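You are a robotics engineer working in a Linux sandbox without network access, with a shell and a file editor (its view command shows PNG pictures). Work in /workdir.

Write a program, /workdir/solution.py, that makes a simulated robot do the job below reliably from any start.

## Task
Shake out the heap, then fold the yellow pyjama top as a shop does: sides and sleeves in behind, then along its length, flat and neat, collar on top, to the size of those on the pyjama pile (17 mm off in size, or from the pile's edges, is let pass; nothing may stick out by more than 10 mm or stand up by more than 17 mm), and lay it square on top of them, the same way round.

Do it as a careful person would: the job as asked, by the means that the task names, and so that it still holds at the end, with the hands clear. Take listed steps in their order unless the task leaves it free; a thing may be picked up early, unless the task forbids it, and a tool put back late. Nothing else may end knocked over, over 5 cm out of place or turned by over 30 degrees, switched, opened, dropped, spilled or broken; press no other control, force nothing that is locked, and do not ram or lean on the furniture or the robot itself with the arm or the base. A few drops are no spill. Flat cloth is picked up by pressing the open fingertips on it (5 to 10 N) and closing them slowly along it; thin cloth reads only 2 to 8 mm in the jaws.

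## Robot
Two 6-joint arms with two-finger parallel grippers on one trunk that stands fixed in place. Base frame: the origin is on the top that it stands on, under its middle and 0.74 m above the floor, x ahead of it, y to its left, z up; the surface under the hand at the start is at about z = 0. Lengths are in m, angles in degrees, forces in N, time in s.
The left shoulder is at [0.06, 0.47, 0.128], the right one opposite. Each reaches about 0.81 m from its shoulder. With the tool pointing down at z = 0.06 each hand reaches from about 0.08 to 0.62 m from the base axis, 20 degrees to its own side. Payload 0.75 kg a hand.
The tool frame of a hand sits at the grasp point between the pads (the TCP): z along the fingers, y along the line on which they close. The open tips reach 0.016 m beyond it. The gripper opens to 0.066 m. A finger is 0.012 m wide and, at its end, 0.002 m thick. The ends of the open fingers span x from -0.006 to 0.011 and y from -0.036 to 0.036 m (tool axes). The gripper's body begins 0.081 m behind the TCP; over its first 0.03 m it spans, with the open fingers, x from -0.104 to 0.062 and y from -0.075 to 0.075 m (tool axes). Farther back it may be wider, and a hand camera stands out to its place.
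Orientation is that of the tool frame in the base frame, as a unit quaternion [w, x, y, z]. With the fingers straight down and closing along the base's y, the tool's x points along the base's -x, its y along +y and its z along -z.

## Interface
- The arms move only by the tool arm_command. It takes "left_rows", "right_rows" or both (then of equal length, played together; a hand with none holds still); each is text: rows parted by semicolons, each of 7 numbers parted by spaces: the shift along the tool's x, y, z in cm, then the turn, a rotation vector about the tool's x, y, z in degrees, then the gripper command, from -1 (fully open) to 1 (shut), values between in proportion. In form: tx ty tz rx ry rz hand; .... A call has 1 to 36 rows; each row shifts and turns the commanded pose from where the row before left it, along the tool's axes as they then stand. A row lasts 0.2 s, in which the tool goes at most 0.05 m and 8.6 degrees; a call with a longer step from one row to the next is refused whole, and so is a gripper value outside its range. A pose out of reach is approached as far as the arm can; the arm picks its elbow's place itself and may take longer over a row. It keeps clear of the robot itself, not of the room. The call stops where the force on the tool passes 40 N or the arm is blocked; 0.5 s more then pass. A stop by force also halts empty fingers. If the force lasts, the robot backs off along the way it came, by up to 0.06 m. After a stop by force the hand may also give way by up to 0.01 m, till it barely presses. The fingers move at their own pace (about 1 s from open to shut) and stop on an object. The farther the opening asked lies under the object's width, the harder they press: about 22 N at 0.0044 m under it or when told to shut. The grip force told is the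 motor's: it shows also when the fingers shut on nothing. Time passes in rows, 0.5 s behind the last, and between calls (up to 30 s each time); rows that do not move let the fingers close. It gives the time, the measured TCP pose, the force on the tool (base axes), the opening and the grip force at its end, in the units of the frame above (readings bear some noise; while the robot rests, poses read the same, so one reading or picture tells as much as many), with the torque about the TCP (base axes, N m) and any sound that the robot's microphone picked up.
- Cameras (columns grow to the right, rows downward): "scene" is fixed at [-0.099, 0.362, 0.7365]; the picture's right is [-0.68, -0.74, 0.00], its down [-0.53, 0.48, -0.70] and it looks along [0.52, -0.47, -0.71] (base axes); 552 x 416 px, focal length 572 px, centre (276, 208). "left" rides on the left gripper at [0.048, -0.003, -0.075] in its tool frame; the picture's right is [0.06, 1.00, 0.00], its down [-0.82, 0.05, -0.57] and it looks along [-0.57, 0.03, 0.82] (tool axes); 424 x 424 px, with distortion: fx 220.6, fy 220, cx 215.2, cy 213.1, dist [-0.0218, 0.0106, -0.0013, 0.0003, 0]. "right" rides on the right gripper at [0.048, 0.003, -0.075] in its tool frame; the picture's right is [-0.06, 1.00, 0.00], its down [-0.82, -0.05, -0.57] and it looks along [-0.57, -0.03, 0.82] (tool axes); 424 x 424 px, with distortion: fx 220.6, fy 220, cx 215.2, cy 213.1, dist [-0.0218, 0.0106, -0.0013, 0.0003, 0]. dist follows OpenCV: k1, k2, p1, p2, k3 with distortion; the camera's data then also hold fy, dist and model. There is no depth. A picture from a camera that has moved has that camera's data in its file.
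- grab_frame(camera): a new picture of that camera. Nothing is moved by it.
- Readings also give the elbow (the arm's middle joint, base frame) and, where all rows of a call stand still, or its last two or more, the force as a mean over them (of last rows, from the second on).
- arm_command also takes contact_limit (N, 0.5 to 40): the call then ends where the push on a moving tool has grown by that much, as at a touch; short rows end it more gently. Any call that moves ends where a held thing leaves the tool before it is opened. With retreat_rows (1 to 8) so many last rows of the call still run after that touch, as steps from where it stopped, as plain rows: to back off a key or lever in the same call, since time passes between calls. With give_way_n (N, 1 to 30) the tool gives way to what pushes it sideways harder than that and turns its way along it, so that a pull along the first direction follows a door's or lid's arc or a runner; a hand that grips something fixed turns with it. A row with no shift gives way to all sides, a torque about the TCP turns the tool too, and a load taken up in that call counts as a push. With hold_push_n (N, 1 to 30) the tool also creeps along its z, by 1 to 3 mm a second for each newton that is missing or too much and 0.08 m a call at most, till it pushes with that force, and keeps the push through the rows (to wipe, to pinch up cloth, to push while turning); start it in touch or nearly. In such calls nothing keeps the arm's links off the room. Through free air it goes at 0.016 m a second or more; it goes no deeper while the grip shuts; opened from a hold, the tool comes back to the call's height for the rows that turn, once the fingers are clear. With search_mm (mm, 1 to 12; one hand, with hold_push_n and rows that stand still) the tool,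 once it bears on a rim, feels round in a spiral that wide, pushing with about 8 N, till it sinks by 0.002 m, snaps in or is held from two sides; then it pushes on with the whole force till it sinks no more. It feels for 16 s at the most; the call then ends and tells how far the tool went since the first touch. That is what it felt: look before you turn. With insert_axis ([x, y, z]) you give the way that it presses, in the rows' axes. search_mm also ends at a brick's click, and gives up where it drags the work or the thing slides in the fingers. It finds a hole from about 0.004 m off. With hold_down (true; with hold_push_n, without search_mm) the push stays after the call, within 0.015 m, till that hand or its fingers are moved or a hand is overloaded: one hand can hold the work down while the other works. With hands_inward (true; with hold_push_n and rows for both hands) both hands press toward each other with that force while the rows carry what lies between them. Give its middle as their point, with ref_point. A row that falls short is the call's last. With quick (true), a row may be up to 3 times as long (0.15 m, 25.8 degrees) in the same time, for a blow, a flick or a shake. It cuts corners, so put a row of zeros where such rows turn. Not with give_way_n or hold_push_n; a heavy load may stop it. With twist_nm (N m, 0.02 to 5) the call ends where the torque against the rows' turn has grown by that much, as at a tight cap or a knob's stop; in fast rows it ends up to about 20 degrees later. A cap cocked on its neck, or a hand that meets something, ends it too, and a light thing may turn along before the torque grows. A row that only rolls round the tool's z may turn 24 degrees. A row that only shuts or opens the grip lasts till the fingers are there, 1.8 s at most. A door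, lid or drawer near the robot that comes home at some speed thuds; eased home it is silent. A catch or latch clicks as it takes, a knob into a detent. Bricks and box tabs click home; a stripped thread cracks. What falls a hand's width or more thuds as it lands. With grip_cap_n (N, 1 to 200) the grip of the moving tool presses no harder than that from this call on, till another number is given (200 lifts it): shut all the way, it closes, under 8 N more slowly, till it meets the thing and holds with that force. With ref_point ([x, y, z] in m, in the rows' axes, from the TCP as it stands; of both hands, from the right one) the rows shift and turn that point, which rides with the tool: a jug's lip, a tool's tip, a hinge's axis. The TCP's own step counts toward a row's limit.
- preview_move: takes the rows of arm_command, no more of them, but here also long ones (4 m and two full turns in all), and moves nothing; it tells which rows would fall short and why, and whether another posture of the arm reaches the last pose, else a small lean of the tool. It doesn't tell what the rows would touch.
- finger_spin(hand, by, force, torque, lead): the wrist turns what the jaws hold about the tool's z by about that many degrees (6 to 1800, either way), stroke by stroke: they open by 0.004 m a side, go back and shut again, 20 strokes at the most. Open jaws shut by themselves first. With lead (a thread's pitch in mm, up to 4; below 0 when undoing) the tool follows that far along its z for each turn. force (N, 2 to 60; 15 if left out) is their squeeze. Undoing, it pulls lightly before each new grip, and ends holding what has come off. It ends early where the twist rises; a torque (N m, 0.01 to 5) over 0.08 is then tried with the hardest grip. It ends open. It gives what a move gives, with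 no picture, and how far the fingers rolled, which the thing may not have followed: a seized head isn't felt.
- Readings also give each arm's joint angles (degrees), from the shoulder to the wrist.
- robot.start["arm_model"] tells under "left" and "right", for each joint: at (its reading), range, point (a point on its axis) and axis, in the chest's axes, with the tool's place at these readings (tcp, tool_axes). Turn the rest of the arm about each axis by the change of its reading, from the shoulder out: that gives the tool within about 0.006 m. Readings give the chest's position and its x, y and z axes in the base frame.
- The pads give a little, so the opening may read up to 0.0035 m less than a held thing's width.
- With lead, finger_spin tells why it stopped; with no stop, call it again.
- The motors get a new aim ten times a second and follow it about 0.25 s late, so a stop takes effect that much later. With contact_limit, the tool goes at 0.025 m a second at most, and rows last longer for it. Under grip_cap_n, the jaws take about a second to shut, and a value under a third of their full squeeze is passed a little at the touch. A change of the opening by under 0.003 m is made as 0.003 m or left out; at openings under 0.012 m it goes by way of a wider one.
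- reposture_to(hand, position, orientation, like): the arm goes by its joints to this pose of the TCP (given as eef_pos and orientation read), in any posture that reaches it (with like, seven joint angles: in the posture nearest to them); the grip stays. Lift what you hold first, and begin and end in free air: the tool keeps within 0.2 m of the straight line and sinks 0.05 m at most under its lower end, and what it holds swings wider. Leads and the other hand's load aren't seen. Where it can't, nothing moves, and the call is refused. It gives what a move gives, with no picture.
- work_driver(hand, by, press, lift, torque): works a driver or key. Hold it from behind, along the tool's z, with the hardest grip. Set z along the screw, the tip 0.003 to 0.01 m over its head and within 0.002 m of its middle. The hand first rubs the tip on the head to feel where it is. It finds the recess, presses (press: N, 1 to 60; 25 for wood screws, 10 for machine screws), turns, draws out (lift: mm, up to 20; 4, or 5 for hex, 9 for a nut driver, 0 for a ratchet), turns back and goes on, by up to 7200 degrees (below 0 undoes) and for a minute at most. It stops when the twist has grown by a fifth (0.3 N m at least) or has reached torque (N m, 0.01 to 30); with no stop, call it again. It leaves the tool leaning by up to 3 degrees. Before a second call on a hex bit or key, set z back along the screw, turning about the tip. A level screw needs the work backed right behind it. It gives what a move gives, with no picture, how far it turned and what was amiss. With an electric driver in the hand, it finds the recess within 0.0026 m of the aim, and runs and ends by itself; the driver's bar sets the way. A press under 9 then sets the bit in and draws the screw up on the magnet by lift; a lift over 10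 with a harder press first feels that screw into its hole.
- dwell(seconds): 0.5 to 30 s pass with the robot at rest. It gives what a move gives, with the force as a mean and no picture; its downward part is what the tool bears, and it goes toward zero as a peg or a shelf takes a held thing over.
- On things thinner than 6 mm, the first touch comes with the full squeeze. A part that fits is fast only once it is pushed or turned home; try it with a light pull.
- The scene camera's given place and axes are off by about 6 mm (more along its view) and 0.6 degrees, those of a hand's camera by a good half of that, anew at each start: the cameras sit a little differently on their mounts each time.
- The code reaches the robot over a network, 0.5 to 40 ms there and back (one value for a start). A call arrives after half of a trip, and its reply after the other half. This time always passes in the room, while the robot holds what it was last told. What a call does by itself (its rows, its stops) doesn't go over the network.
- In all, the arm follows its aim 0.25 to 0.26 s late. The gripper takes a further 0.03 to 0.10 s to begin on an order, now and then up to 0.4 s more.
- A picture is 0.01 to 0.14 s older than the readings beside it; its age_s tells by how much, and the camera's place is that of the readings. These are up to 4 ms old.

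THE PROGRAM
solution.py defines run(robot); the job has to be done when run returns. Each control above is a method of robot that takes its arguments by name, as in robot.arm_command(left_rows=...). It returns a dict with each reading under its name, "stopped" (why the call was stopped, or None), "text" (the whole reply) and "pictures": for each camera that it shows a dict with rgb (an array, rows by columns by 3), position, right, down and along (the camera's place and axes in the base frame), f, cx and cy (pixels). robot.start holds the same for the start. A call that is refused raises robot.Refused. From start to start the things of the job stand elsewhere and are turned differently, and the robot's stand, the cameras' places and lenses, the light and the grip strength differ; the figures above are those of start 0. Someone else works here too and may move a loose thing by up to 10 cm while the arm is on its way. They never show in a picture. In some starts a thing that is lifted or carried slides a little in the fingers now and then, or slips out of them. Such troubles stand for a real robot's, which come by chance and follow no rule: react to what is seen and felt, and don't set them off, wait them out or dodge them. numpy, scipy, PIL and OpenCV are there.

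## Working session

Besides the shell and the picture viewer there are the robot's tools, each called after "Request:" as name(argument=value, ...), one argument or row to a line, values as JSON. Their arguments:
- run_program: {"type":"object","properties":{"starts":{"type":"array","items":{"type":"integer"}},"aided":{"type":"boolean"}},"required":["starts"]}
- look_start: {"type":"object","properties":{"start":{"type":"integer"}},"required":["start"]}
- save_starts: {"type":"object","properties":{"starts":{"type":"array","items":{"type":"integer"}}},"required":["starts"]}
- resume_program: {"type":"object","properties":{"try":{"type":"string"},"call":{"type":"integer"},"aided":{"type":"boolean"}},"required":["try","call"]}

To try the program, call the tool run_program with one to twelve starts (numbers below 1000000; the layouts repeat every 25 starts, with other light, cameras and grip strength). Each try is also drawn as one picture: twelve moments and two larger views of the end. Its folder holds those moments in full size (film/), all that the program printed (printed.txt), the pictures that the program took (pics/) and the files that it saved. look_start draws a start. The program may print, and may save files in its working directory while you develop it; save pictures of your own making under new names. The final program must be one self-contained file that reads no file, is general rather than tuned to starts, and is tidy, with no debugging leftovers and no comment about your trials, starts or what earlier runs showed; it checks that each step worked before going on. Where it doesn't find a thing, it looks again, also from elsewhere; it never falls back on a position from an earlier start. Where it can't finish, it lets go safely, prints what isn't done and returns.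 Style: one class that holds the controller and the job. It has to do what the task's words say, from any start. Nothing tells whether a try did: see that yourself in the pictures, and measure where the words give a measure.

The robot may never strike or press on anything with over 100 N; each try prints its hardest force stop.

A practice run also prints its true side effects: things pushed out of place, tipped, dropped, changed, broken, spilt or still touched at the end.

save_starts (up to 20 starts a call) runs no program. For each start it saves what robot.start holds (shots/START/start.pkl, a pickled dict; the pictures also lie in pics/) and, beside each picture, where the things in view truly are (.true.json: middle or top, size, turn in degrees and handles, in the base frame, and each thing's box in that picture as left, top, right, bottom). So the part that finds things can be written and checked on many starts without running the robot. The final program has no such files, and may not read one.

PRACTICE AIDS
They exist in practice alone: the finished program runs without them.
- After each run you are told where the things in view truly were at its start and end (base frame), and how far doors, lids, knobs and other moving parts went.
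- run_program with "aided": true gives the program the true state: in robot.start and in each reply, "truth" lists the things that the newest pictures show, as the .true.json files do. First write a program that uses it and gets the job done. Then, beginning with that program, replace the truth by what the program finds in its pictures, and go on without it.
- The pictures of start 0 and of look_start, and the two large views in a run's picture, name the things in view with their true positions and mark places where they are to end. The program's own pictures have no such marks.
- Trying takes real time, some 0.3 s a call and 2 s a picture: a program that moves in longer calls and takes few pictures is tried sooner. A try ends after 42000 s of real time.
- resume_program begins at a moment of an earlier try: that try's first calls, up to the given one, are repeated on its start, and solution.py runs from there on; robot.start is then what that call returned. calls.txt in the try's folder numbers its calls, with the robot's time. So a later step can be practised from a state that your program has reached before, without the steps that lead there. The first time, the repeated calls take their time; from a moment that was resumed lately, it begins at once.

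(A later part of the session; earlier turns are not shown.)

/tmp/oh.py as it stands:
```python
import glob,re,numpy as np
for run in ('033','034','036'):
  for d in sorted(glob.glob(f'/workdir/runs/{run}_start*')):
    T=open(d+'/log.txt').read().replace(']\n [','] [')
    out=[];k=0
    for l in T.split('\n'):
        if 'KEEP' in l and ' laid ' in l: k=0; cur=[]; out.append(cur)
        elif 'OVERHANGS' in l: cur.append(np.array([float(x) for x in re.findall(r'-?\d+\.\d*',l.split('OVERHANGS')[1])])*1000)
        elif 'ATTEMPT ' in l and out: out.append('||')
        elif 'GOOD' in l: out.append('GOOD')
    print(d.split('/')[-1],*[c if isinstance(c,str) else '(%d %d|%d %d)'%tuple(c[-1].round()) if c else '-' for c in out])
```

```bash
cd /workdir/dev; sed -n 675,800p job.py; cat core_head.py; sed -i "s/('032','033','034')/('033','034','036')/" /tmp/oh.py; python3 /tmp/oh.py
```

```text
            edge = np.linspace(spot(pile, *a, PILE_TOP + 0.015), spot(pile, *b, PILE_TOP + 0.015), 9)
            points = np.vstack([edge + 0.02 * along(heading) for heading in (0, 90, 180, 270)])
            picture, = self.view_from({"right": overhead_pose("right", edge.mean(0) + 0.25 * UP, points)})
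            picture["trust"] = 1 + 30 * (cells @ np.sign((a + b).round(6)) >= np.abs(cells).max(2)).astype(np.uint8)
            pictures.append(self.placed(picture))
        return pictures

    def see_stack(self):
        """The top on the pile, as seen from the pile's middle; notes where the pile shows that it has shifted."""
        pictures = self.look_over_edges(self.pile)
        bare = largest_patch(plan(pictures, PILE_TOP - 0.002)[0][..., 1] > 0.5)
        if bare.any():
            shift = np.maximum(0.0, overhangs(self.pile, seen_from(self.pile, outline(bare))) - 0.003) @ (1, -1)
            self.pile = dict(self.pile, middle=spot(self.pile, *shift))
        self.cloth = cloth_in(pictures, PILE_TOP + 0.016)
        if area(self.cloth["white"]) < MOON_AREA / 2:
            raise RuntimeError("the top's front does not show")
        local = seen_from(self.pile, outline(self.cloth["patch"]))
        return {"local": local, "beyond": overhangs(self.pile, local),
                "showing": {hand: showing(picture, self.pile, local, SIDE[hand]) for hand, picture in zip(HANDS, pictures[1::2])}}

    def draw_out(self, laid):
        """Draws the upper half by the shoulders toward the pile's end, which rolls the fold in by less, until both ends lie alike.

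        Once they nearly do, it is also drawn aside, over the lower half where that sticks out.
        """
        pile, ahead = self.pile, along(self.pile["heading"])
        tips, (collar, fold) = collar_tips(laid["local"]), laid["beyond"][0]
        short = fold - collar + 0.002
        if -0.014 < short < 0.009:
            short = 0.009 * (fold + collar <= LEAST)
        out = {hand: SIDE[hand] * DRAW_ASIDE * (laid["showing"][hand] > STICKING_OUT and short < 0.02) for hand in HANDS}
        if not mendable(laid) or not any((short, *out.values())):
            return
        forward = (DRAW_SLACK * np.heaviside(short, 0.35) + short / DRAW_GAIN) * ahead
        ways = {hand: forward + (out[hand] + 0.6 * out[OTHER[hand]]) * np.cross(UP, ahead) for hand in HANDS}
        self.park("right")
        self.pinch({hand: (spot(pile, length, np.clip(aside, -0.078, 0.078)), -ahead) for hand, (length, aside) in tips.items()},
                   TOP_LAYER_PINCH, level=PILE_TOP + 0.006)
        arches = {hand: arch(self.tips(hand), vec(*(self.tips(hand) + ways[hand])[:2], PILE_TOP + 0.016), DRAW_RISE) for hand in HANDS}
        self.carry(*({hand: (p, self.here(hand)[1], 0.0) for hand, p in zip(arches, places)} for places in zip(*arches.values())))
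        self.let_go({hand: 0.022 * ahead for hand in HANDS}, 0.03, 0.012)

    def pat(self, length, *asides):
        """Pats the top flat with the open fingertips of both hands."""
        spots = {hand: spot(self.pile, length, aside, PILE_TOP) for hand, aside in zip(HANDS, asides)}
        axes = pinch_axes({hand: (place, along(self.pile["heading"])) for hand, place in spots.items()})
        self.swing({hand: (*reaching(hand, place + 0.1 * UP, axes[hand]), 0.055) for hand, place in spots.items()})
        self.move(*({"rows": 3, **{hand: (place + high * UP, axes[hand], 0.055) for hand, place in spots.items()}}
                    for high in (0.045, 0.013, 0.013, 0.1)))

    def true_up(self):
        """Draws and pats the top on the pile until it lies square with it and is of its size."""
        for _ in range(3):
            laid = self.persist(self.see_stack, self.draw_out)
            if mendable(laid):
                self.park("right")
                for places in PATS:
                    self.pat(*places)
                laid = self.see_stack()
            fault, (longer, wider) = fault_of(self.pile, laid), laid["beyond"].sum(1)
            print(f"Against the pile, the top's length is {1000 * longer:+.0f} mm and its width {1000 * wider:+.0f} mm.")
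            if not fault:
                return
            if not mendable(laid):
                break
        self.excess += np.clip((wider - (LEAST + MOST) / 2) / 2, -0.005, 0.01)
        raise RuntimeError(fault)

    # ---- The job.

    def fold_and_stack(self):
        self.undone = "laying the top flat"
        top = self.lay_flat()
        self.undone = "folding the top"
        self.fold_sides(top)
        strip = self.persist(lambda: self.see_strip(top), self.fold_length)
        pack = self.see_pack(strip)
        self.undone = "laying the top on the pile"
        expected, self.pile = self.pile, self.find_pile(self.pile)
        if not near(self.pile, expected):
            self.home = self.pile
        self.bring_pile(slid(self.pile, way_into_reach(self.pile, pack)), self.find_pile)
        self.persist(lambda: self.see_pack(strip), self.lay_on_pile)
        self.true_up()

    def start_over(self):
        """Brings the top back to the open table and the pile to its place: the pile first, if the top lies on it."""
        self.undone = "shaking the top out anew"
        self.put_down()
        if all(self.level_at(point, 0.06) for point in outline(self.see_tangle())[::10]):
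            with contextlib.suppress(RuntimeError):
                self.bring_pile(self.home, self.find_stack)
            self.free_end = self.pile["heading"]
        self.persist(self.see_tangle, self.fetch)
        self.pile = self.find_pile(self.pile)
        self.bring_pile(self.home, self.find_pile)

    def work(self):
        pictures = self.take_bearings()
        self.home = self.pile = self.find_pile(pile_in(pictures))
        for attempt in range(ATTEMPTS):
            try:
                if attempt:
                    self.start_over()
                else:
                    self.persist(lambda: self.see_heap(pictures), self.spread_heap)
                self.fold_and_stack()
                break
            except RuntimeError as trouble:
                if attempt == ATTEMPTS - 1 or time.time() > self.deadline:
                    raise
                print(f"While {self.undone}, {trouble}: starting over.")
        self.undone = "sliding the pile back to its place"
        self.bring_pile(self.home, self.find_stack)
        self.park(*HANDS)

    def give_up(self):
        """Lets go of the top, puts the pile back and takes the hands clear, each as far as it can be done."""
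        for step in (self.put_down, lambda: self.pile and self.bring_pile(self.home, lambda expected: expected), lambda: self.park(*HANDS)):
            with contextlib.suppress(RuntimeError, self.robot.Refused):
                step()
"""Shakes out a crumpled pyjama top, folds it as a shop does and lays it on the pile."""
import collections
import contextlib
import itertools
import math
import time

import cv2
import numpy as np
from scipy.ndimage import gaussian_filter, map_coordinates
from scipy.optimize import least_squares
from scipy.spatial.transform import Rotation

cv2.setNumThreads(1)

HANDS = ("left", "right")
SIDE, OTHER = {"left": 1.0, "right": -1.0}, {"left": "right", "right": "left"}
UP = np.array([0.0, 0.0, 1.0])

# The arms: link lengths, the kink of the upper arm, joint ranges.
SHOULDER = {"left": np.array([0.06, 0.47, 0.128]), "right": np.array([0.06, -0.47, 0.128])}
UPPER_ARM, FOREARM, WRIST, KINK = 0.3059, 0.30, 0.20, 11.31
JOINT_LOW = np.array([-175.0, -104.0, 2.0, -175.0, 8.0, -175.0])
JOINT_HIGH = np.array([175.0, 70.0, 178.0, 175.0, 126.0, 175.0])
JOINT_SIGN = {"left": np.array([-1, 1, 1, -1, 1, -1]), "right": np.ones(6)}
TIP, FULL_OPENING, PRESS, MOST_ROLL = 0.016, 0.066, 7.0, 164.0
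# Boxes (x, y and z ranges in tool axes) that enclose fingers, rail, camera mount and wrist.
GRIPPER = np.array([[(-0.012, 0.012), (-0.04, 0.04), (-0.08, 0.0)],
                    [(-0.035, 0.062), (-0.075, 0.075), (-0.112, -0.078)],
                    [(-0.125, 0.03), (-0.035, 0.035), (-0.17, -0.08)],
                    [(-0.04, 0.04), (-0.04, 0.04), (-0.24, -0.11)]])
GRIPPER_POINTS = np.vstack([np.stack(np.meshgrid(*(np.linspace(*r, n) for r, n in zip(box, (4, 4, 3)))), -1).reshape(-1, 3)
                            for box in GRIPPER])

CAMERA_AT, CAMERA_AXES = np.array([0.048, 0.0, -0.075]), np.array([(0, -0.82, -0.57), (1, 0, 0), (0, -0.57, 0.82)])

# The workplace: walls ahead and on the left, the camera mast at the origin.
WALL_X, WALL_Y, ELBOW_LIMIT, MAST_RADIUS, FOOT_RADIUS = 0.735, 0.60, 0.515, 0.06, 0.115
PILE_TOP, RIM = 0.042, 0.012  # The rounded rim of a folded top does not show in its top's colour.

# The top, laid flat: the width of its body, its full and its least length, and the least reach of an uncurled sleeve.
BODY_WIDTH, FULL_LENGTH, FLAT_LENGTH, SLEEVE_REACH = 0.325, 0.44, 0.42, 0.224
LEAST_AREA = 0.01  # The top covers more than this however it lies.
MOON_AREA = 0.0015  # So much white shows only where the front lies up; of a top at full length, less tells it.
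CUFF_REACH, CUFF_LENGTH, HEM_INSET = 0.23, 0.317, 0.02
# Folds bulge beyond their line, most of all in the half that ends underneath, and the front is shorter once it lies on top.
BULGE, HEM_ALLOWANCE, SIDE_ALLOWANCE, FOLD_ALLOWANCE = 0.008, 0.021, 0.011, 0.014
EXTRA_LENGTH, SHORTENING = 0.028, 0.043

# Ways to pinch: how far within the edge the inner fingertip presses, the opening, the tilt, whether the outer finger sweeps
# the cloth to the inner one, and the tries: how much deeper, how far aside, and the least thickness that counts as a hold.
Pinch = collections.namedtuple("Pinch", "depth opening tilt sweep tries")
ANY_LAYER = ((0, 0, 0.0015), (0.004, 0.004, 0.0015), (0.008, -0.004, 0.0015), (0.013, 0, 0.0015), (0.03, 0, 0.0015))
ALL_LAYERS = ((0, 0, 0.0055), (0.015, 0, 0.0015), (0.03, 0, 0.0015))
CUFF_PINCH, EDGE_PINCH = Pinch(0.019, 0.038, 0, False, ANY_LAYER), Pinch(0.026, 0.04, 4, True, ANY_LAYER)
LOOSE_PINCH, TOP_LAYER_PINCH = Pinch(0.032, 0.046, 6, True, ANY_LAYER), Pinch(0.05, 0.04, 0, True, ANY_LAYER)
CORNER_PINCH, CORNER_INSET = Pinch(0.04, 0.064, 22, True, ALL_LAYERS), {"left": 0.039, "right": 0.036}
UNTWIST, TAUT, LANDING, BRUSH, LAY_LEVEL = 0.75, 0.008, 0.008, 0.04, 0.02
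SAG = {"left": 0.004, "right": 0.0}  # At the pile the left arm is stretched out.
EVEN, LEAST, MOST = 0.04, -0.012, 0.016  # How uneven a folded side may be, and how far the top's outline may differ from the pile's.
STICKING_OUT = 0.01
ATTEMPTS, ROUNDS = 8, 30
PATIENCE = 13800.0  # After so many seconds by the clock the top is not laid out anew, which leaves time to end in good order.
DRAW_RISE, DRAW_SLACK, DRAW_GAIN, DRAW_ASIDE = 0.02, 0.012, 1.7, 0.018
# Where to pat, from the pile's middle: how far toward the collar, and how far aside with either hand.
PATS = ((0.035, 0.058, -0.058), (0.02, 0.02, -0.07), (0.02, 0.07, -0.02), (-0.03, 0.07, -0.024), (-0.03, 0.024, -0.07),
        (-0.057, 0.064, -0.064), (0.04, 0.075, -0.075), (0.053, 0.044, -0.044))

# The plan view of the table: rows run along x, columns along y.
CELL, PLAN_CORNER, PLAN_SHAPE = 0.002, np.array([-0.04, -0.60]), (388, 600)


def vec(*values):
    return np.array(values, float)


def unit(v):
    return np.asarray(v, float) / (np.linalg.norm(v) + 1e-12)


def heading_of(v):
    return math.degrees(math.atan2(v[1], v[0]))


def along(heading):
    return vec(math.cos(math.radians(heading)), math.sin(math.radians(heading)), 0.0)


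def wrapped(degrees):
    return (degrees + 180.0) % 360.0 - 180.0


def turn(axis, degrees):
    return cv2.Rodrigues(unit(axis) * math.radians(degrees))[0]


def rotvec(R):
    return Rotation.from_matrix(R).as_rotvec()


def tool_axes(yaw, lean=0.0, toward=None):
    """Fingers down, closing across `yaw`, then leant so that they point toward a heading."""
    down = turn(UP, yaw) @ np.diag([-1.0, 1.0, -1.0])
    return turn(along((yaw if toward is None else toward) - 90.0), lean) @ down


def outward(hand, p):
    """Heading from the hand's shoulder to a point."""
    return heading_of(np.asarray(p)[:2] - SHOULDER[hand][:2])


def forward_kinematics(hand, q):
    """TCP, tool axes, and a point and the direction of every joint's axis."""
    ahead, across = along(q[0]), along(q[0] + 90.0)
    upper, fore = math.radians(q[1] + KINK), math.radians(q[1] + q[2])
    elbow = SHOULDER[hand] + UPPER_ARM * (math.sin(upper) * ahead + math.cos(upper) * UP)
    forearm = math.sin(fore) * ahead + math.cos(fore) * UP
    wrist = elbow + FOREARM * forearm
    rolled = tool_axes(q[0], 180.0 - q[1] - q[2]) @ turn(UP, q[3])
    R = rolled @ turn((0, 1, 0), q[4]) @ turn(UP, q[5])
    points = np.array([SHOULDER[hand], SHOULDER[hand], elbow, wrist, wrist, wrist])
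    return wrist + WRIST * R[:, 2], R, points, np.array([UP, across, across, forearm, rolled[:, 1], R[:, 2]])


def inverse_kinematics(hand, p, R):
    """Joint angles for a pose; where the arm is too short, those of the stretched arm."""
    w = p - WRIST * R[:, 2] - SHOULDER[hand]
    d = np.clip(np.linalg.norm(w), 0.05, UPPER_ARM + FOREARM - 1e-6)
    upper = math.degrees(math.atan2(math.hypot(w[0], w[1]), w[2])
                         - math.acos((UPPER_ARM ** 2 + d * d - FOREARM ** 2) / (2 * UPPER_ARM * d)))
    bend = 180.0 - math.degrees(math.acos((UPPER_ARM ** 2 + FOREARM ** 2 - d * d) / (2 * UPPER_ARM * FOREARM)))
    M = tool_axes(heading_of(w), 180.0 - upper - bend).T @ R
    wrist = np.degrees([math.atan2(M[1, 2], M[0, 2]), math.acos(np.clip(M[2, 2], -1, 1)), math.atan2(M[2, 1], -M[2, 0])])
    return vec(heading_of(w), upper - KINK, bend + KINK, *wrist)


def elbow_y(hand, q):
    return SHOULDER[hand][1] + UPPER_ARM * math.sin(math.radians(q[1] + KINK)) * math.sin(math.radians(q[0]))


def off_the_wall(hand, q):
    """Joint angles with the upper arm brought forward until the elbow clears the wall."""
    while elbow_y(hand, q) > ELBOW_LIMIT and q[1] < -KINK:
        q = q + (0, 1, -1, 0, 0, 0)
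    return q


def feasible(hand, p, R, margin=1.0):
    """Whether the arm reaches the pose with room at its joints, clear of walls, mast and table."""
    q = inverse_kinematics(hand, p, R)
    if q[2] < KINK + 12 + 8 * margin or abs(q[3]) > 120:
        return False
    if np.any(q < JOINT_LOW + 4 + 3 * margin) or np.any(q > JOINT_HIGH - 4 - 3 * margin):
        return False
    if elbow_y(hand, q) > ELBOW_LIMIT - 0.008 * margin:
        return False
    body = GRIPPER_POINTS @ R.T + p
    low = body[body[:, 2] < 0.16]
    return (body[:, 0].max() < WALL_X - 0.015 and body[:, 1].max() < WALL_Y - 0.02 and body[48:, 2].min() > 0.012
            and np.all(np.hypot(low[:, 0], low[:, 1]) > np.interp(low[:, 2], (0.03, 0.085, 0.1), (MAST_RADIUS, 0.048, 0.025)))
            and np.all(np.linalg.norm(low[:, :2] - SHOULDER[hand][:2], axis=1) > FOOT_RADIUS))


def leant_into_reach(hand, p, R, margin=1.0, roll=None):
    """The orientation nearest to R, leaning along the arm, in which the hand reaches p; the wrist goes on from `roll`."""
    axis = along(outward(hand, p) - 90.0)
    for start, lean in itertools.product((R, upright(R)), sorted(range(-60, 101, 2), key=abs)):
        leant = turn(axis, lean) @ start
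        wanted = inverse_kinematics(hand, p, leant)[5]
        wanted = wanted if roll is None else roll + wrapped(wanted - roll)
        leant = leant @ turn(UP, np.clip(wanted, -MOST_ROLL, MOST_ROLL) - wanted)
        if feasible(hand, p, leant, margin):
            return leant
    raise RuntimeError(f"the {hand} hand cannot reach {np.round(p, 2)}")


def clearance(pose_a, pose_b):
    """Distance between two grippers."""
    nearest = np.inf
    for (p, R), (q, S) in ((pose_a, pose_b), (pose_b, pose_a)):
        local = ((GRIPPER_POINTS @ R.T + p - q) @ S)[:, None]
        outside = np.maximum(0.0, np.maximum(GRIPPER[:, :, 0] - local, local - GRIPPER[:, :, 1]))
        nearest = min(nearest, np.linalg.norm(outside, axis=2).min())
    return nearest


def between(pose_a, pose_b, share):
    return (pose_a[0] + share * (pose_b[0] - pose_a[0]),
            pose_a[1] @ cv2.Rodrigues(share * rotvec(pose_a[1].T @ pose_b[1]))[0])


def rows_between(pose_a, pose_b, pace, degrees):
    return max(1, math.ceil(np.linalg.norm(pose_b[0] - pose_a[0]) / pace),
               math.ceil(np.degrees(np.linalg.norm(rotvec(pose_a[1].T @ pose_b[1]))) / degrees))


def astray(place, aim):
    """Whether a hand is farther from its aim than the friction of its joints explains."""
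    return np.linalg.norm((place - aim) / (0.04, 0.04, 0.08)) > 1


def reaching(hand, tips, R, roll=None):
    """The TCP pose that puts the fingertips at a point, leaning from R no more than the arm needs."""
    for _ in range(2):
        R = leant_into_reach(hand, tips - TIP * R[:, 2], R, roll=roll)
    return tips - TIP * R[:, 2], R


def pinch_axes(spots, depth=0.0, tilt=0.0, goals=None):
    """For each hand's (spot, direction of closing), the least leaning axes that keep the hands apart.

    The hands can go on by `depth` that way, and tilt so that the rear fingertip is the lower.
    With goals, (place, turn about the vertical), the wrists keep room to get there.
    """
    choices = []
    for hand, (place, closing) in spots.items():
        options = []
        for quarter, skew, lean in itertools.product((-90, 90), (0, -10, 10, -20, 20, -35, 35), range(-50, 51, 5)):
            heading = heading_of(closing) + skew
            R = turn(along(heading - 90), tilt) @ tool_axes(heading + quarter, lean)
            p = place - TIP * R[:, 2]
            if all(feasible(hand, p + shift, R) for shift in (0.0, depth * along(heading), 0.05 * UP)):
                roll, crowded = inverse_kinematics(hand, p, R)[5], False
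                if goals:
                    (goal, twist), other = goals[hand], goals[OTHER[hand]][0]
                    roll = max(abs(roll), abs(roll - twist + outward(hand, goal) - outward(hand, p)))
                    crowded = np.linalg.norm(other - goal) < 0.2 and along(heading + quarter + twist) @ (other - goal) > 0
                options.append((abs(lean) + 1.3 * abs(skew) + 0.2 * abs(roll) + 2 * max(0, abs(roll) - 155) + 60 * crowded,
                                (p, R), (p + depth * along(heading), R)))
        choices.append(options)
    for choice in sorted(itertools.product(*choices), key=lambda choice: sum(option[0] for option in choice))[:4000]:
        if len(choice) == 1 or all(clearance(a, b) > 0.03 for a, b in zip(choice[0][1:], choice[1][1:])):
            return {hand: option[1][1] for hand, option in zip(spots, choice)}
    raise RuntimeError("the cloth lies where the hands cannot pinch it")


def upright(R):
    """The axes with the fingers straight down that close in the same direction as R."""
    return tool_axes(heading_of(R[:, 1]) - 90.0)


def turn_to(direction, heading):
    """The least turn about the vertical that lays a direction along a heading, either way round."""
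    return turn(UP, wrapped(2 * (heading - heading_of(direction))) / 2)


def looking_at(hand, p, target, tilt=6.0, roll=0.0):
    """Tool axes that point the fingers from p at a target, rolled about them and tilted back."""
    z = unit(target - p)
    x = -along(outward(hand, p))
    x = unit(x - z * (x @ z))
    return np.stack([x, np.cross(z, x), z], 1) @ turn(UP, roll) @ turn((0, 1, 0), tilt)


def view_pose(hand, p, target):
    """A pose at or near p from which the hand's camera has a target in its free view; failing that, a place ahead of the target."""
    refuge = vec(0.16, 0.34 * SIDE[hand], 0.3)
    for ahead in np.arange(0.0, 0.4, 0.03):
        for place in np.linspace(p + ahead * along(0), refuge, 2 + int(np.linalg.norm(refuge - p) / 0.01)):
            R = looking_at(hand, place, target + ahead * along(0))
            if feasible(hand, place, R):
                return place, R
    raise RuntimeError(f"the {hand} hand cannot look at {np.round(target, 2)}")


def overhead_pose(hand, eye, points):
    """A pose with the hand's camera at the eye, or as near as the arm reaches, and most of the points clear of the fingers."""
    for _ in range(30):
        options, heading = [], outward(hand, eye)
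        for roll, lean in itertools.product(range(-150, 151, 30), range(-20, 41, 10)):
            R = tool_axes(heading + roll, lean, heading)
            right, down, ahead = ((points - eye) @ R @ CAMERA_AXES).T
            free = (np.maximum(abs(right), abs(down)) < 0.88 * ahead) & ((down < -0.34 * ahead) | (abs(right) < 0.18 * ahead))
            if feasible(hand, eye - R @ CAMERA_AT, R):
                options.append((0.001 * abs(roll) - free.mean(), eye - R @ CAMERA_AT, R))
        if options:
            return min(options, key=lambda option: option[0])[1:]
        eye = eye + 0.01 * unit(vec(0.3, 0.3 * SIDE[hand], 0.22) - eye)
    raise RuntimeError(f"the {hand} hand cannot look down from {np.round(eye, 2)}")


def bearing_views(hand, skip, count=13):
    """Poses that look at the table from places, tilts and rolls which differ widely."""
    poses = []
    for k in itertools.count(500 * skip):
        ahead, aside, high, tilt, roll = (0.5 + k * np.sqrt([2, 3, 5, 7, 11])) % 1
        target = vec(0.3, 0.04, 0.03) if hand == "left" or len(poses) % 2 else vec(0.38, -0.3, 0.0)
        p = vec(0.18 + 0.36 * ahead, SIDE[hand] * (0.42 * aside - 0.05), 0.2 + 0.22 * high)
        R = looking_at(hand, p, target, 25 * tilt - 3, 160 * roll - 80)
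        if R[2, 2] < -0.6 and feasible(hand, p, R, 2):
            poses.append((roll, (p, R)))
        if len(poses) == count:
            return [pose for _, pose in sorted(poses, key=lambda item: item[0])]


033_start202 (-40 18|1 -4) (-7 10|2 -5) GOOD
033_start204 (-26 12|10 -6) (3 -2|11 -7) GOOD
033_start205 (-24 10|-4 16) (-6 -3|-3 14) (-6 -3|-3 14) (-2 -2|-3 14) (-4 -2|-2 14) (-2 -2|-1 14)
033_start208 (-37 17|-1 11) (2 -7|1 9) GOOD
033_start209 (-53 32|16 -23) (-3 3|38 -27) (-3 3|40 -29) (-3 3|40 -29) (-3 3|40 -29) (-3 3|40 -29)
033_start211 (-17 8|3 -2) (5 3|7 -5) (4 4|7 -4) (4 4|8 -5) GOOD
033_start213 (-34 14|-4 2) (8 -8|2 -3) GOOD
033_start215 (-35 18|-4 8) (-1 0|-2 8) GOOD
033_start217
033_start218 (-24 15|6 0) (-5 0|15 -10) GOOD
033_start221 (-37 14|-1 2) (3 0|6 -7) GOOD
033_start222 (-57 31|8 0) (-6 5|7 -6) GOOD
034_start225 (-56 23|-9 11) (-6 -6|-8 4) (-5 -5|-8 3) (-2 -5|-7 3) GOOD
034_start226 (-7 -13|22 -18) (13 -19|27 -32) (11 -18|26 -31) (11 -18|26 -31) (26 -32|55 -64) (28 -32|54 -66) (28 -32|53 -66) (4 -10|58 -72) (11 -15|58 -72)
034_start228 (-38 12|-7 9) (6 -15|0 1) (10 -13|1 0) (10 -13|2 1) (-3 -11|2 0) (2 -10|2 -1) (2 -10|2 0) (2 -11|2 0) (4 -10|2 0) (5 -9|1 0) GOOD
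034_start231 (-32 9|13 -8) (-5 -2|16 -18) (-1 -1|15 -18) (-1 0|15 -18) (2 1|14 -17) (2 2|14 -17) (2 2|14 -17) (2 2|14 -16) (5 3|14 -16)
034_start232 (-36 20|-10 8) (-7 5|-11 10) (-5 6|-10 10) (-4 6|-10 10) GOOD
034_start234 (-43 23|-2 -12) (2 -4|6 -12) (5 -2|6 -12) (5 -2|6 -11) GOOD
034_start235 (-25 18|19 -20) (2 10|33 -21) (2 11|34 -21) (2 11|34 -21) (8 6|37 -20) (9 6|36 -20) (9 6|36 -21) (9 7|36 -20) (10 7|36 -21)
034_start237 (-19 6|4 1) (0 -8|6 2) (0 -8|7 4) (5 -7|8 3) GOOD
034_start239 (-37 10|2 3) (-2 -13|8 -5) (2 -10|8 -5) (0 -10|9 -5) GOOD
034_start242 (-27 12|-12 16) (-4 -5|-11 15) (2 -3|-10 15) (2 -2|-10 15) GOOD
034_start244 (-28 19|1 10) (4 6|2 11) (1 6|2 11) (6 8|2 10) GOOD
034_start249 (-35 17|-6 4) (6 -6|6 -2) (10 -5|6 -2) (9 -5|5 -2) GOOD
036_start351 (-28 18|-2 12) (4 0|6 4) (4 1|7 4) (3 0|5 5) (-2 0|3 4) GOOD
036_start353 (-41 16|-2 14) (-2 -10|4 2) (-2 -10|4 2) (5 -8|5 2) (5 -8|5 2) (3 -8|3 10) (4 -9|9 1) GOOD
036_start355 (-22 10|27 -19) (-20 10|28 -20) (-20 12|28 -19) (-20 13|29 -19)
036_start357 (-40 13|7 0) (5 -2|18 -4) (5 -2|18 -4) (6 -2|18 -4) (6 -2|18 -4) (6 -1|18 -4) (6 -1|17 -4) (8 2|30 -13) (8 2|30 -12)
036_start359 (-27 6|-12 -2) (-4 -8|-3 -2) (-4 -9|-5 -2) (3 -8|0 -9) (3 -8|1 -9) (3 -8|0 -8) (3 -7|-2 -6) GOOD
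036_start361 (-27 19|-9 17) (6 -5|-3 3) (6 -5|-3 3) (5 -6|4 -1) (3 -4|5 -1) GOOD
036_start363 (-24 4|0 2) (7 6|2 3) (7 6|2 3) (6 6|2 4) (-5 9|2 5) GOOD
036_start365 (-36 16|14 -9) (-4 21|38 -12) (-4 21|39 -13) (-4 23|37 -9) (-2 23|39 -9)
036_start367 (-50 16|9 5) (-2 -7|14 -3) (-2 -7|14 -3) (-2 -8|18 -6) (11 -14|21 -19) GOOD
036_start369 (-41 18|9 0) (-14 31|29 -6) (-15 31|29 -6) (-15 28|30 -1) (-15 29|29 -2)
036_start371 (-32 10|2 9) (4 -8|5 -2) (2 -8|5 -2) (3 -8|5 0) (5 -7|15 -3) GOOD
036_start373 (-30 17|1 5) (-4 4|3 -1) (-5 4|3 -1) (-5 6|1 5)
```

```bash
cd /workdir; for s in 355 365 369 357; do echo "== $s"; awk '/SEE_PACK/{n++} n>=2' runs/036_start$s/log.txt | grep -vE "OVERHANGS|^ \[|SQUARE_END|STRAIGHT" | grep -E "PINCH|STOP|hold_push|PRINT|KEEP|PUT" | cut -c1-210 | head -24; done; cat dev/fl.py | head -40; cat dev/dr.py | head -40
```

```text
== 355
[472.2 1989 #396]    16 {'hold_push_n': 7.0, 'insert_axis': [-0.3918, 0.3746, 0.8403]} l [0.225 0.103 0.006] e[0. 0. 0.] F[1.0, -1.6, 0.2] g0.0198 stopped in row 12 (left hand): the force on the tool passed its
[472.2 1989 #396] STOP lay_on_pile stopped in row 12 (left hand): the force on the tool passed its limit at 40 N (the readings are from after the stop); the commanded pose is now the measured one
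[473.3 2011 #397] PINCH lay_on_pile left 0.007
[483.0 2225 #399]    16 {'hold_push_n': 7.0, 'insert_axis': [0.0, -0.3746, 0.9272]} r [ 0.232 -0.023  0.003] e[-3.  3. -2.] F[-2.3, -3.8, 8.7] g0.0064 
[483.0 2225 #399] PINCH lay_on_pile right 0.0064
[486.0 2284 #403] KEEP 18 g_lay_o {'centre': [0.333, 0.065, 0.179], 'corners': [[0.262, 0.001, 0.229], [0.332, -0.049, 0.228], [0.419, 0.109, 0.131], [0.303, 0.167, 0.134]], 'top_z': 0.268, 'own_corners': [[0.3
[489.7 2339 #407] KEEP 19 g_lay_o {'centre': [0.16, -0.228, 0.162], 'corners': [[0.114, -0.309, 0.218], [0.194, -0.333, 0.218], [0.218, -0.16, 0.11], [0.105, -0.15, 0.103]], 'top_z': 0.266, 'own_corners': [[0.1
[493.0 2402 #411] KEEP 20 g_lay_o {'centre': [0.261, -0.188, 0.062], 'corners': [[0.171, -0.122, 0.043], [0.212, -0.292, 0.044], [0.337, -0.278, 0.056], [0.297, -0.099, 0.073]], 'top_z': 0.098, 'own_corners': [
[516.8 2453 #427] KEEP 21 laid {'centre': [0.263, -0.183, 0.057], 'corners': [[0.167, -0.132, 0.036], [0.208, -0.29, 0.047], [0.386, -0.236, 0.06], [0.333, -0.084, 0.05]], 'top_z': 0.087, 'own_corners': [[0.334
[516.8 2453 #427] PRINT Against the pile, the top's length is -12 mm and its width +8 mm.
[530.8 2463 #440] KEEP 22 laid {'centre': [0.263, -0.183, 0.057], 'corners': [[0.167, -0.132, 0.036], [0.208, -0.29, 0.047], [0.386, -0.236, 0.06], [0.333, -0.084, 0.05]], 'top_z': 0.087, 'own_corners': [[0.334
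[561.4 2577 #458] KEEP 23 laid {'centre': [0.262, -0.182, 0.055], 'corners': [[0.167, -0.133, 0.028], [0.206, -0.29, 0.048], [0.387, -0.242, 0.055], [0.334, -0.084, 0.047]], 'top_z': 0.081, 'own_corners': [[0.3
[604.5 2734 #482] KEEP 24 laid {'centre': [0.262, -0.182, 0.054], 'corners': [[0.167, -0.134, 0.026], [0.206, -0.29, 0.049], [0.388, -0.245, 0.05], [0.332, -0.082, 0.042]], 'top_z': 0.078, 'own_corners': [[0.33
[604.5 2735 #482] PRINT failed the top has not come to the pile's size
[604.5 2735 #482] PUT DOWN Traceback (most recent call last):
[604.5 2736 #485] KEEP 25 g_mishap {'centre': [0.262, -0.182, 0.054], 'corners': [[0.167, -0.134, 0.026], [0.206, -0.29, 0.049], [0.388, -0.245, 0.05], [0.332, -0.082, 0.042]], 'top_z': 0.078, 'own_corners': [[
[622.3 2854 #491] PRINT 355 real 2854
== 365
[452.3 1825 #396]    16 {'hold_push_n': 7.0, 'insert_axis': [-0.3918, 0.3746, 0.8403]} l [0.211 0.139 0.006] e[0. 0. 0.] F[1.8, -2.9, 3.8] g0.0123 stopped in row 13 (left hand): the force on the tool passed its
[452.3 1825 #396] STOP lay_on_pile stopped in row 13 (left hand): the force on the tool passed its limit at 44 N (the readings are from after the stop); the commanded pose is now the measured one
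[457.8 1930 #397] PINCH lay_on_pile left 0.0073
[467.4 2121 #399]    16 {'hold_push_n': 7.0, 'insert_axis': [0.0, -0.3746, 0.9272]} r [0.214 0.016 0.004] e[-2.  2. -1.] F[-1.9, -4.3, 8.7] g0.007 
[467.4 2121 #399] PINCH lay_on_pile right 0.007
[470.4 2176 #403] KEEP 18 g_lay_o {'centre': [0.318, 0.078, 0.179], 'corners': [[0.301, 0.172, 0.136], [0.302, -0.016, 0.223], [0.367, 0.002, 0.118], [0.343, 0.17, 0.125]], 'top_z': 0.266, 'own_corners': [[0.30
[473.4 2228 #407] KEEP 19 g_lay_o {'centre': [0.243, -0.172, 0.163], 'corners': [[0.203, -0.087, 0.115], [0.257, -0.266, 0.189], [0.303, -0.249, 0.114], [0.245, -0.08, 0.113]], 'top_z': 0.256, 'own_corners': [[
[476.6 2290 #411] KEEP 20 g_lay_o {'centre': [0.35, -0.145, 0.06], 'corners': [[0.256, -0.073, 0.061], [0.301, -0.254, 0.063], [0.421, -0.218, 0.059], [0.385, -0.043, 0.057]], 'top_z': 0.107, 'own_corners': [[0
[510.8 2409 #427] KEEP 21 laid {'centre': [0.353, -0.141, 0.057], 'corners': [[0.252, -0.073, 0.057], [0.3, -0.253, 0.063], [0.466, -0.187, 0.058], [0.424, -0.037, 0.054]], 'top_z': 0.088, 'own_corners': [[0.41
[527.3 2606 #434]    13 {'hold_push_n': 7.0, 'insert_axis': [0.5575, 0.0162, 0.83]} l [ 0.401 -0.065  0.053] e[7. 3. 0.] F[6.1, -4.4, 9.0] g0.0088 
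[527.3 2606 #434] PINCH draw_out left 0.0088
[536.3 2785 #436]    13 {'hold_push_n': 7.0, 'insert_axis': [-0.342, -0.0, 0.9397]} r [ 0.424 -0.168  0.049] e[ 3.  1. -4.] F[5.7, 3.5, 8.6] g0.0 
[536.3 2785 #436] PINCH draw_out right 0.0
[541.7 2908 #439]    13 {'hold_push_n': 7.0, 'insert_axis': [-0.342, -0.0, 0.9397]} r [ 0.422 -0.174  0.048] e[ 3.  1. -6.] F[7.2, 3.6, 7.6] g0.0 
[541.7 2908 #439] PINCH draw_out right 0.0
[547.1 3027 #442]    13 {'hold_push_n': 7.0, 'insert_axis': [-0.342, -0.0, 0.9397]} r [ 0.417 -0.168  0.047] e[ 5. -1. -7.] F[6.5, 3.3, 8.0] g0.0 
[547.1 3027 #442] PINCH draw_out right 0.0
[552.5 3135 #445]    13 {'hold_push_n': 7.0, 'insert_axis': [-0.342, -0.0, 0.9397]} r [ 0.414 -0.172  0.046] e[ 5.  0. -7.] F[5.8, 2.4, 7.7] g0.0 
[552.5 3135 #445] PINCH draw_out right 0.0
[557.9 3266 #448]    13 {'hold_push_n': 7.0, 'insert_axis': [-0.342, -0.0, 0.9397]} r [ 0.398 -0.178  0.047] e[ 5. -1. -6.] F[4.8, 2.6, 6.9] g0.002 
[557.9 3266 #448] PINCH draw_out right 0.002
[559.6 3304 #452] KEEP 22 g_draw_ {'centre': [0.366, -0.118, 0.055], 'corners': [[0.292, -0.027, 0.046], [0.278, -0.208, 0.069], [0.461, -0.212, 0.05], [0.434, -0.028, 0.048]], 'top_z': 0.087, 'own_corners': [[
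[629.6 3642 #488] KEEP 23 laid {'centre': [0.364, -0.117, 0.051], 'corners': [[0.289, -0.033, 0.018], [0.269, -0.207, 0.059], [0.466, -0.212, 0.05], [0.475, -0.037, 0.041]], 'top_z': 0.075, 'own_corners': [[0.4
[629.6 3643 #488] PRINT Against the pile, the top's length is +17 mm and its width +26 mm.
== 369
[496.9 2149 #416]    16 {'hold_push_n': 7.0, 'insert_axis': [-0.3918, 0.3746, 0.8403]} l [0.203 0.109 0.005] e[-2.  1.  0.] F[-3.9, 3.4, 10.4] g0.0064 
[496.9 2149 #416] PINCH lay_on_pile left 0.0064
[506.6 2376 #418]    16 {'hold_push_n': 7.0, 'insert_axis': [0.0, -0.3746, 0.9272]} r [ 0.205 -0.009  0.007] e[-2.  1.  2.] F[-1.1, -4.9, 8.7] g0.0067 
[506.6 2376 #418] PINCH lay_on_pile right 0.0067
[510.0 2431 #422] KEEP 19 g_lay_o {'centre': [0.312, 0.064, 0.172], 'corners': [[0.28, 0.16, 0.114], [0.31, -0.03, 0.222], [0.362, -0.01, 0.093], [0.313, 0.166, 0.125]], 'top_z': 0.269, 'own_corners': [[0.29, 0
[513.2 2470 #426] KEEP 20 g_lay_o {'centre': [0.269, -0.219, 0.153], 'corners': [[0.209, -0.147, 0.085], [0.301, -0.302, 0.165], [0.349, -0.275, 0.083], [0.237, -0.128, 0.095]], 'top_z': 0.255, 'own_corners': [
[516.5 2532 #430] KEEP 21 g_lay_o {'centre': [0.36, -0.171, 0.057], 'corners': [[0.248, -0.122, 0.032], [0.336, -0.285, 0.054], [0.45, -0.227, 0.05], [0.375, -0.063, 0.058]], 'top_z': 0.093, 'own_corners': [[0.
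[549.2 2603 #447] KEEP 22 laid {'centre': [0.361, -0.169, 0.055], 'corners': [[0.249, -0.121, 0.026], [0.334, -0.285, 0.053], [0.486, -0.195, 0.057], [0.426, -0.055, 0.057]], 'top_z': 0.085, 'own_corners': [[0.
[561.8 2689 #454]    13 {'hold_push_n': 7.0, 'insert_axis': [0.7327, 0.0601, 0.6779]} l [ 0.392 -0.086  0.054] e[9. 1. 1.] F[6.0, -2.4, 7.9] g0.0032 
[561.8 2689 #454] PINCH draw_out left 0.0032
[566.2 2791 #456]    13 {'hold_push_n': 7.0, 'insert_axis': [-0.0, -0.0, 1.0]} r [ 0.44  -0.187  0.049] e[ 2.  1. -4.] F[4.8, 3.6, 8.4] g0.0 
[566.2 2791 #456] PINCH draw_out right 0.0
[571.6 2934 #459]    13 {'hold_push_n': 7.0, 'insert_axis': [-0.0, -0.0, 1.0]} r [ 0.44  -0.19   0.048] e[ 3.  3. -5.] F[7.2, 5.2, 8.3] g0.0009 
[571.6 2934 #459] PINCH draw_out right 0.0009
[581.6 3159 #462]    13 {'hold_push_n': 7.0, 'insert_axis': [-0.0, -0.0, 1.0]} r [ 0.433 -0.185  0.046] e[ 3.  2. -7.] F[6.2, 4.0, 8.9] g0.0029 
[581.6 3159 #462] PINCH draw_out right 0.0029
[583.3 3203 #466] KEEP 23 g_draw_ {'centre': [0.366, -0.148, 0.056], 'corners': [[0.26, -0.082, 0.036], [0.309, -0.258, 0.068], [0.496, -0.183, 0.051], [0.436, -0.051, 0.043]], 'top_z': 0.094, 'own_corners': [[
[658.7 3570 #507] KEEP 24 laid {'centre': [0.361, -0.148, 0.051], 'corners': [[0.258, -0.092, 0.014], [0.299, -0.259, 0.046], [0.486, -0.199, 0.046], [0.441, -0.032, 0.043]], 'top_z': 0.075, 'own_corners': [[0.
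[658.7 3570 #507] PRINT Against the pile, the top's length is +17 mm and its width +23 mm.
[683.5 3589 #521] KEEP 25 laid {'centre': [0.361, -0.148, 0.051], 'corners': [[0.258, -0.092, 0.014], [0.299, -0.259, 0.046], [0.486, -0.199, 0.046], [0.441, -0.032, 0.043]], 'top_z': 0.075, 'own_corners': [[0.
[723.6 3684 #541] KEEP 26 laid {'centre': [0.363, -0.154, 0.051], 'corners': [[0.256, -0.087, 0.027], [0.299, -0.26, 0.046], [0.488, -0.213, 0.045], [0.444, -0.041, 0.046]], 'top_z': 0.074, 'own_corners': [[0.4
[774.6 3837 #566] KEEP 27 laid {'centre': [0.363, -0.153, 0.051], 'corners': [[0.256, -0.089, 0.023], [0.298, -0.26, 0.047], [0.488, -0.211, 0.046], [0.444, -0.039, 0.043]], 'top_z': 0.074, 'own_corners': [[0.4
[774.6 3837 #566] PRINT failed the top has not come to the pile's size
[774.6 3837 #566] PUT DOWN Traceback (most recent call last):
== 357
[493.8 2184 #416]    16 {'hold_push_n': 7.0, 'insert_axis': [-0.3918, 0.3746, 0.8403]} l [0.219 0.111 0.006] e[-1.  0.  1.] F[-1.7, 1.8, 8.3] g0.0075 
[493.8 2184 #416] PINCH lay_on_pile left 0.0075
[503.4 2398 #418]    16 {'hold_push_n': 7.0, 'insert_axis': [0.0, -0.3746, 0.9272]} r [ 0.218 -0.002  0.006] e[-2. -1.  1.] F[-1.9, -4.4, 7.7] g0.0073 
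[503.4 2398 #418] PINCH lay_on_pile right 0.0073
[506.4 2449 #422] KEEP 19 g_lay_o {'centre': [0.324, 0.062, 0.174], 'corners': [[0.294, 0.159, 0.129], [0.319, -0.032, 0.218], [0.373, -0.006, 0.093], [0.329, 0.166, 0.146]], 'top_z': 0.266, 'own_corners': [[0.
[510.1 2504 #426] KEEP 20 g_lay_o {'centre': [0.145, -0.271, 0.159], 'corners': [[0.055, -0.264, 0.216], [0.169, -0.354, 0.179], [0.213, -0.336, 0.084], [0.126, -0.177, 0.112]], 'top_z': 0.26, 'own_corners': [[
[512.9 2569 #430] KEEP 21 g_lay_o {'centre': [0.245, -0.229, 0.06], 'corners': [[0.142, -0.178, 0.059], [0.204, -0.345, 0.055], [0.324, -0.293, 0.058], [0.262, -0.129, 0.06]], 'top_z': 0.121, 'own_corners': [[0
[537.5 2646 #446] KEEP 22 laid {'centre': [0.25, -0.225, 0.057], 'corners': [[0.14, -0.178, 0.055], [0.204, -0.344, 0.056], [0.368, -0.252, 0.045], [0.319, -0.124, 0.074]], 'top_z': 0.094, 'own_corners': [[0.31
[549.3 2728 #453]    13 {'hold_push_n': 7.0, 'insert_axis': [0.4807, 0.0249, 0.8766]} l [ 0.287 -0.147  0.052] e[ 8.  3. -1.] F[1.8, 1.5, 6.1] g0.009 
[549.3 2728 #453] PINCH draw_out left 0.009
[558.4 2993 #455]    13 {'hold_push_n': 7.0, 'insert_axis': [-0.4226, -0.0, 0.9063]} r [ 0.322 -0.253  0.051] e[ 2.  1. -2.] F[4.4, 2.4, 8.9] g0.0075 
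[558.4 2993 #455] PINCH draw_out right 0.0075
[560.1 3041 #459] KEEP 23 g_draw_ {'centre': [0.278, -0.209, 0.057], 'corners': [[0.172, -0.152, 0.057], [0.217, -0.321, 0.063], [0.371, -0.27, 0.054], [0.315, -0.107, 0.057]], 'top_z': 0.098, 'own_corners': [[
[628.9 3504 #496] KEEP 24 laid {'centre': [0.278, -0.208, 0.053], 'corners': [[0.173, -0.146, 0.058], [0.209, -0.322, 0.058], [0.403, -0.252, 0.048], [0.365, -0.103, 0.05]], 'top_z': 0.072, 'own_corners': [[0.3
[628.9 3504 #496] PRINT Against the pile, the top's length is +3 mm and its width +14 mm.
[643.1 3515 #509] KEEP 25 laid {'centre': [0.278, -0.208, 0.053], 'corners': [[0.173, -0.146, 0.058], [0.209, -0.322, 0.058], [0.403, -0.252, 0.048], [0.365, -0.103, 0.05]], 'top_z': 0.072, 'own_corners': [[0.3
[702.8 3836 #543] KEEP 26 laid {'centre': [0.277, -0.208, 0.052], 'corners': [[0.172, -0.146, 0.058], [0.208, -0.322, 0.058], [0.404, -0.255, 0.049], [0.363, -0.101, 0.045]], 'top_z': 0.069, 'own_corners': [[0.
[702.8 3836 #543] PRINT Against the pile, the top's length is +4 mm and its width +14 mm.
[716.7 3847 #556] KEEP 27 laid {'centre': [0.277, -0.208, 0.052], 'corners': [[0.172, -0.146, 0.058], [0.208, -0.322, 0.058], [0.404, -0.255, 0.049], [0.363, -0.101, 0.045]], 'top_z': 0.069, 'own_corners': [[0.
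[776.3 4142 #590] KEEP 28 laid {'centre': [0.277, -0.208, 0.052], 'corners': [[0.172, -0.146, 0.057], [0.208, -0.322, 0.058], [0.404, -0.256, 0.049], [0.363, -0.099, 0.044]], 'top_z': 0.069, 'own_corners': [[0.
[776.3 4142 #590] PRINT Against the pile, the top's length is +5 mm and its width +14 mm.
[790.2 4152 #603] KEEP 29 laid {'centre': [0.277, -0.208, 0.052], 'corners': [[0.172, -0.146, 0.057], [0.208, -0.322, 0.058], [0.404, -0.256, 0.049], [0.363, -0.099, 0.044]], 'top_z': 0.069, 'own_corners': [[0.
[820.3 4233 #621] KEEP 30 laid {'centre': [0.272, -0.197, 0.052], 'corners': [[0.168, -0.13, 0.045], [0.199, -0.308, 0.061], [0.396, -0.249, 0.049], [0.362, -0.091, 0.045]], 'top_z': 0.07, 'own_corners': [[0.34
[861.8 4374 #644] KEEP 31 laid {'centre': [0.272, -0.197, 0.051], 'corners': [[0.168, -0.13, 0.044], [0.199, -0.308, 0.061], [0.397, -0.25, 0.049], [0.362, -0.09, 0.046]], 'top_z': 0.07, 'own_corners': [[0.349,
"""fl.py run starts which cols: blended overhead view of laid keeps (which = list of indices or 'end' = last of each attempt)"""
exec(open("/workdir/dev/pv.py").read().split("a=sys.argv; ims=[]; box=(-0.15")[0])
a=sys.argv; ims=[]; box=(-0.145,0.145,-0.13,0.13)
for run in a[1].split(','):
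 for dd in sorted(glob.glob(f'/workdir/runs/{run}_start*'),key=lambda d:int(d.split('start')[1])):
    s=dd.split('start')[1]
    if a[2]!='all' and s not in a[2].split(','): continue
    fs=files(run,['laid'],[s]); n=[int(f[-12:-9]) for f in fs]
    if a[3]=='end': fs=[f for f,k,m in zip(fs,n,n[1:]+[999]) if m>k+4]
    elif a[3]!='all': fs=[fs[int(k)] for k in a[3].split(',') if len(fs)>int(k)>=-len(fs)]
    for f in fs:
        d=load_keep(f); c,h=d['pile']['middle'],d['pile']['heading']
        X,Y=np.meshgrid(np.arange(box[1],box[0],-.0008),np.arange(box[3],box[2],-.0008),indexing='ij'); tot=acc=0
        for p in framed(d,c,h):
            px_=project(p,np.stack([X,Y,np.full(X.shape,0.06)],-1))[0]
            w=cv2.remap(1-cv2.dilate(finger_mask(p),square(15)).astype('f4'),px_,None,cv2.INTER_LINEAR)*cv2.remap(p['layers'][...,3].astype('f4')/255,px_,None,cv2.INTER_LINEAR)**4
            w=w*np.exp(-((X-p['place'][0])**2+(Y-p['place'][1])**2)/0.05**2)+1e-12*w
            acc=acc+w[...,None]*cv2.remap(p['rgb'],px_,None,cv2.INTER_CUBIC); tot=tot+w
        m=(acc/(tot[...,None]+1e-30)).clip(0,255).astype('u1'); H,W=X.shape
        cv2.rectangle(m,(W//2-118,H//2-143),(W//2+118,H//2+143),(255,255,255),1)
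        cv2.putText(m,s+' '+f[-12:-9]+(' z%d'%(1000*d['truth']['top_z']-42) if d['truth'] else ''),(4,14),0,0.5,(255,255,255),1); ims.append(m)
vw.sheet(ims,int(a[4]),'/workdir/pics/v.png')
"""dr.py run starts: what happened on the pile, in the frame of the pile as first laid on"""
exec(open('/workdir/dev/mv.py').read().split("if __name__")[0])
import re
mm=lambda a:' '.join('%4d'%round(1000*x) for x in np.ravel(a))
for dd in sorted(glob.glob(f'/workdir/runs/{sys.argv[1]}_start*'),key=lambda d:int(d.split('start')[1])):
    s=dd.split('start')[1]
    if sys.argv[2]!='all' and s not in sys.argv[2].split(','): continue
    L=open(dd+'/log.txt').read().split('\n'); F=None; print('--',s)
    for i,l in enumerate(L):
        if 'KEEP' in l and ' laid ' in l:
            P=eval(l.split('PILES ')[1]); t=eval(l[l.index('{'):l.index(' PILES')]); c,h=P[True]
            F=F or dict(middle=vec(*c[:2],0),heading=h+90); G=dict(middle=vec(*c[:2],0),heading=h+90)
            C=seen_from(G,np.array(t['corners'])); print('  pile',mm(seen_from(F,c)),'%3d'%(h+90-F['heading']),'low',mm(seen_from(F,P[False][0])),'| neck',mm(seen_from(G,t['neck'])),'fold',mm(np.sort(C[:,0])[:2]),'z',mm(t['top_z']-.042))
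        if F and 'PINCH' in l and len(sys.argv)>3:
            tp=lambda x:np.array(re.findall(r' [lr] \[([^\]]*)\]',x)[0].split(),float)
            M=[x for x in L[i-40:i] if ' F[' in x]; a,b=tp(M[-2]),tp(M[-1]); print('     ',l.split('PINCH')[1],'before',mm(seen_from(F,a)),mm(a[2]-.042),'after',mm(seen_from(F,b)),mm(b[2]-.042),re.findall(r'F\[[^\]]*\]',M[-2]+M[-1]))
```

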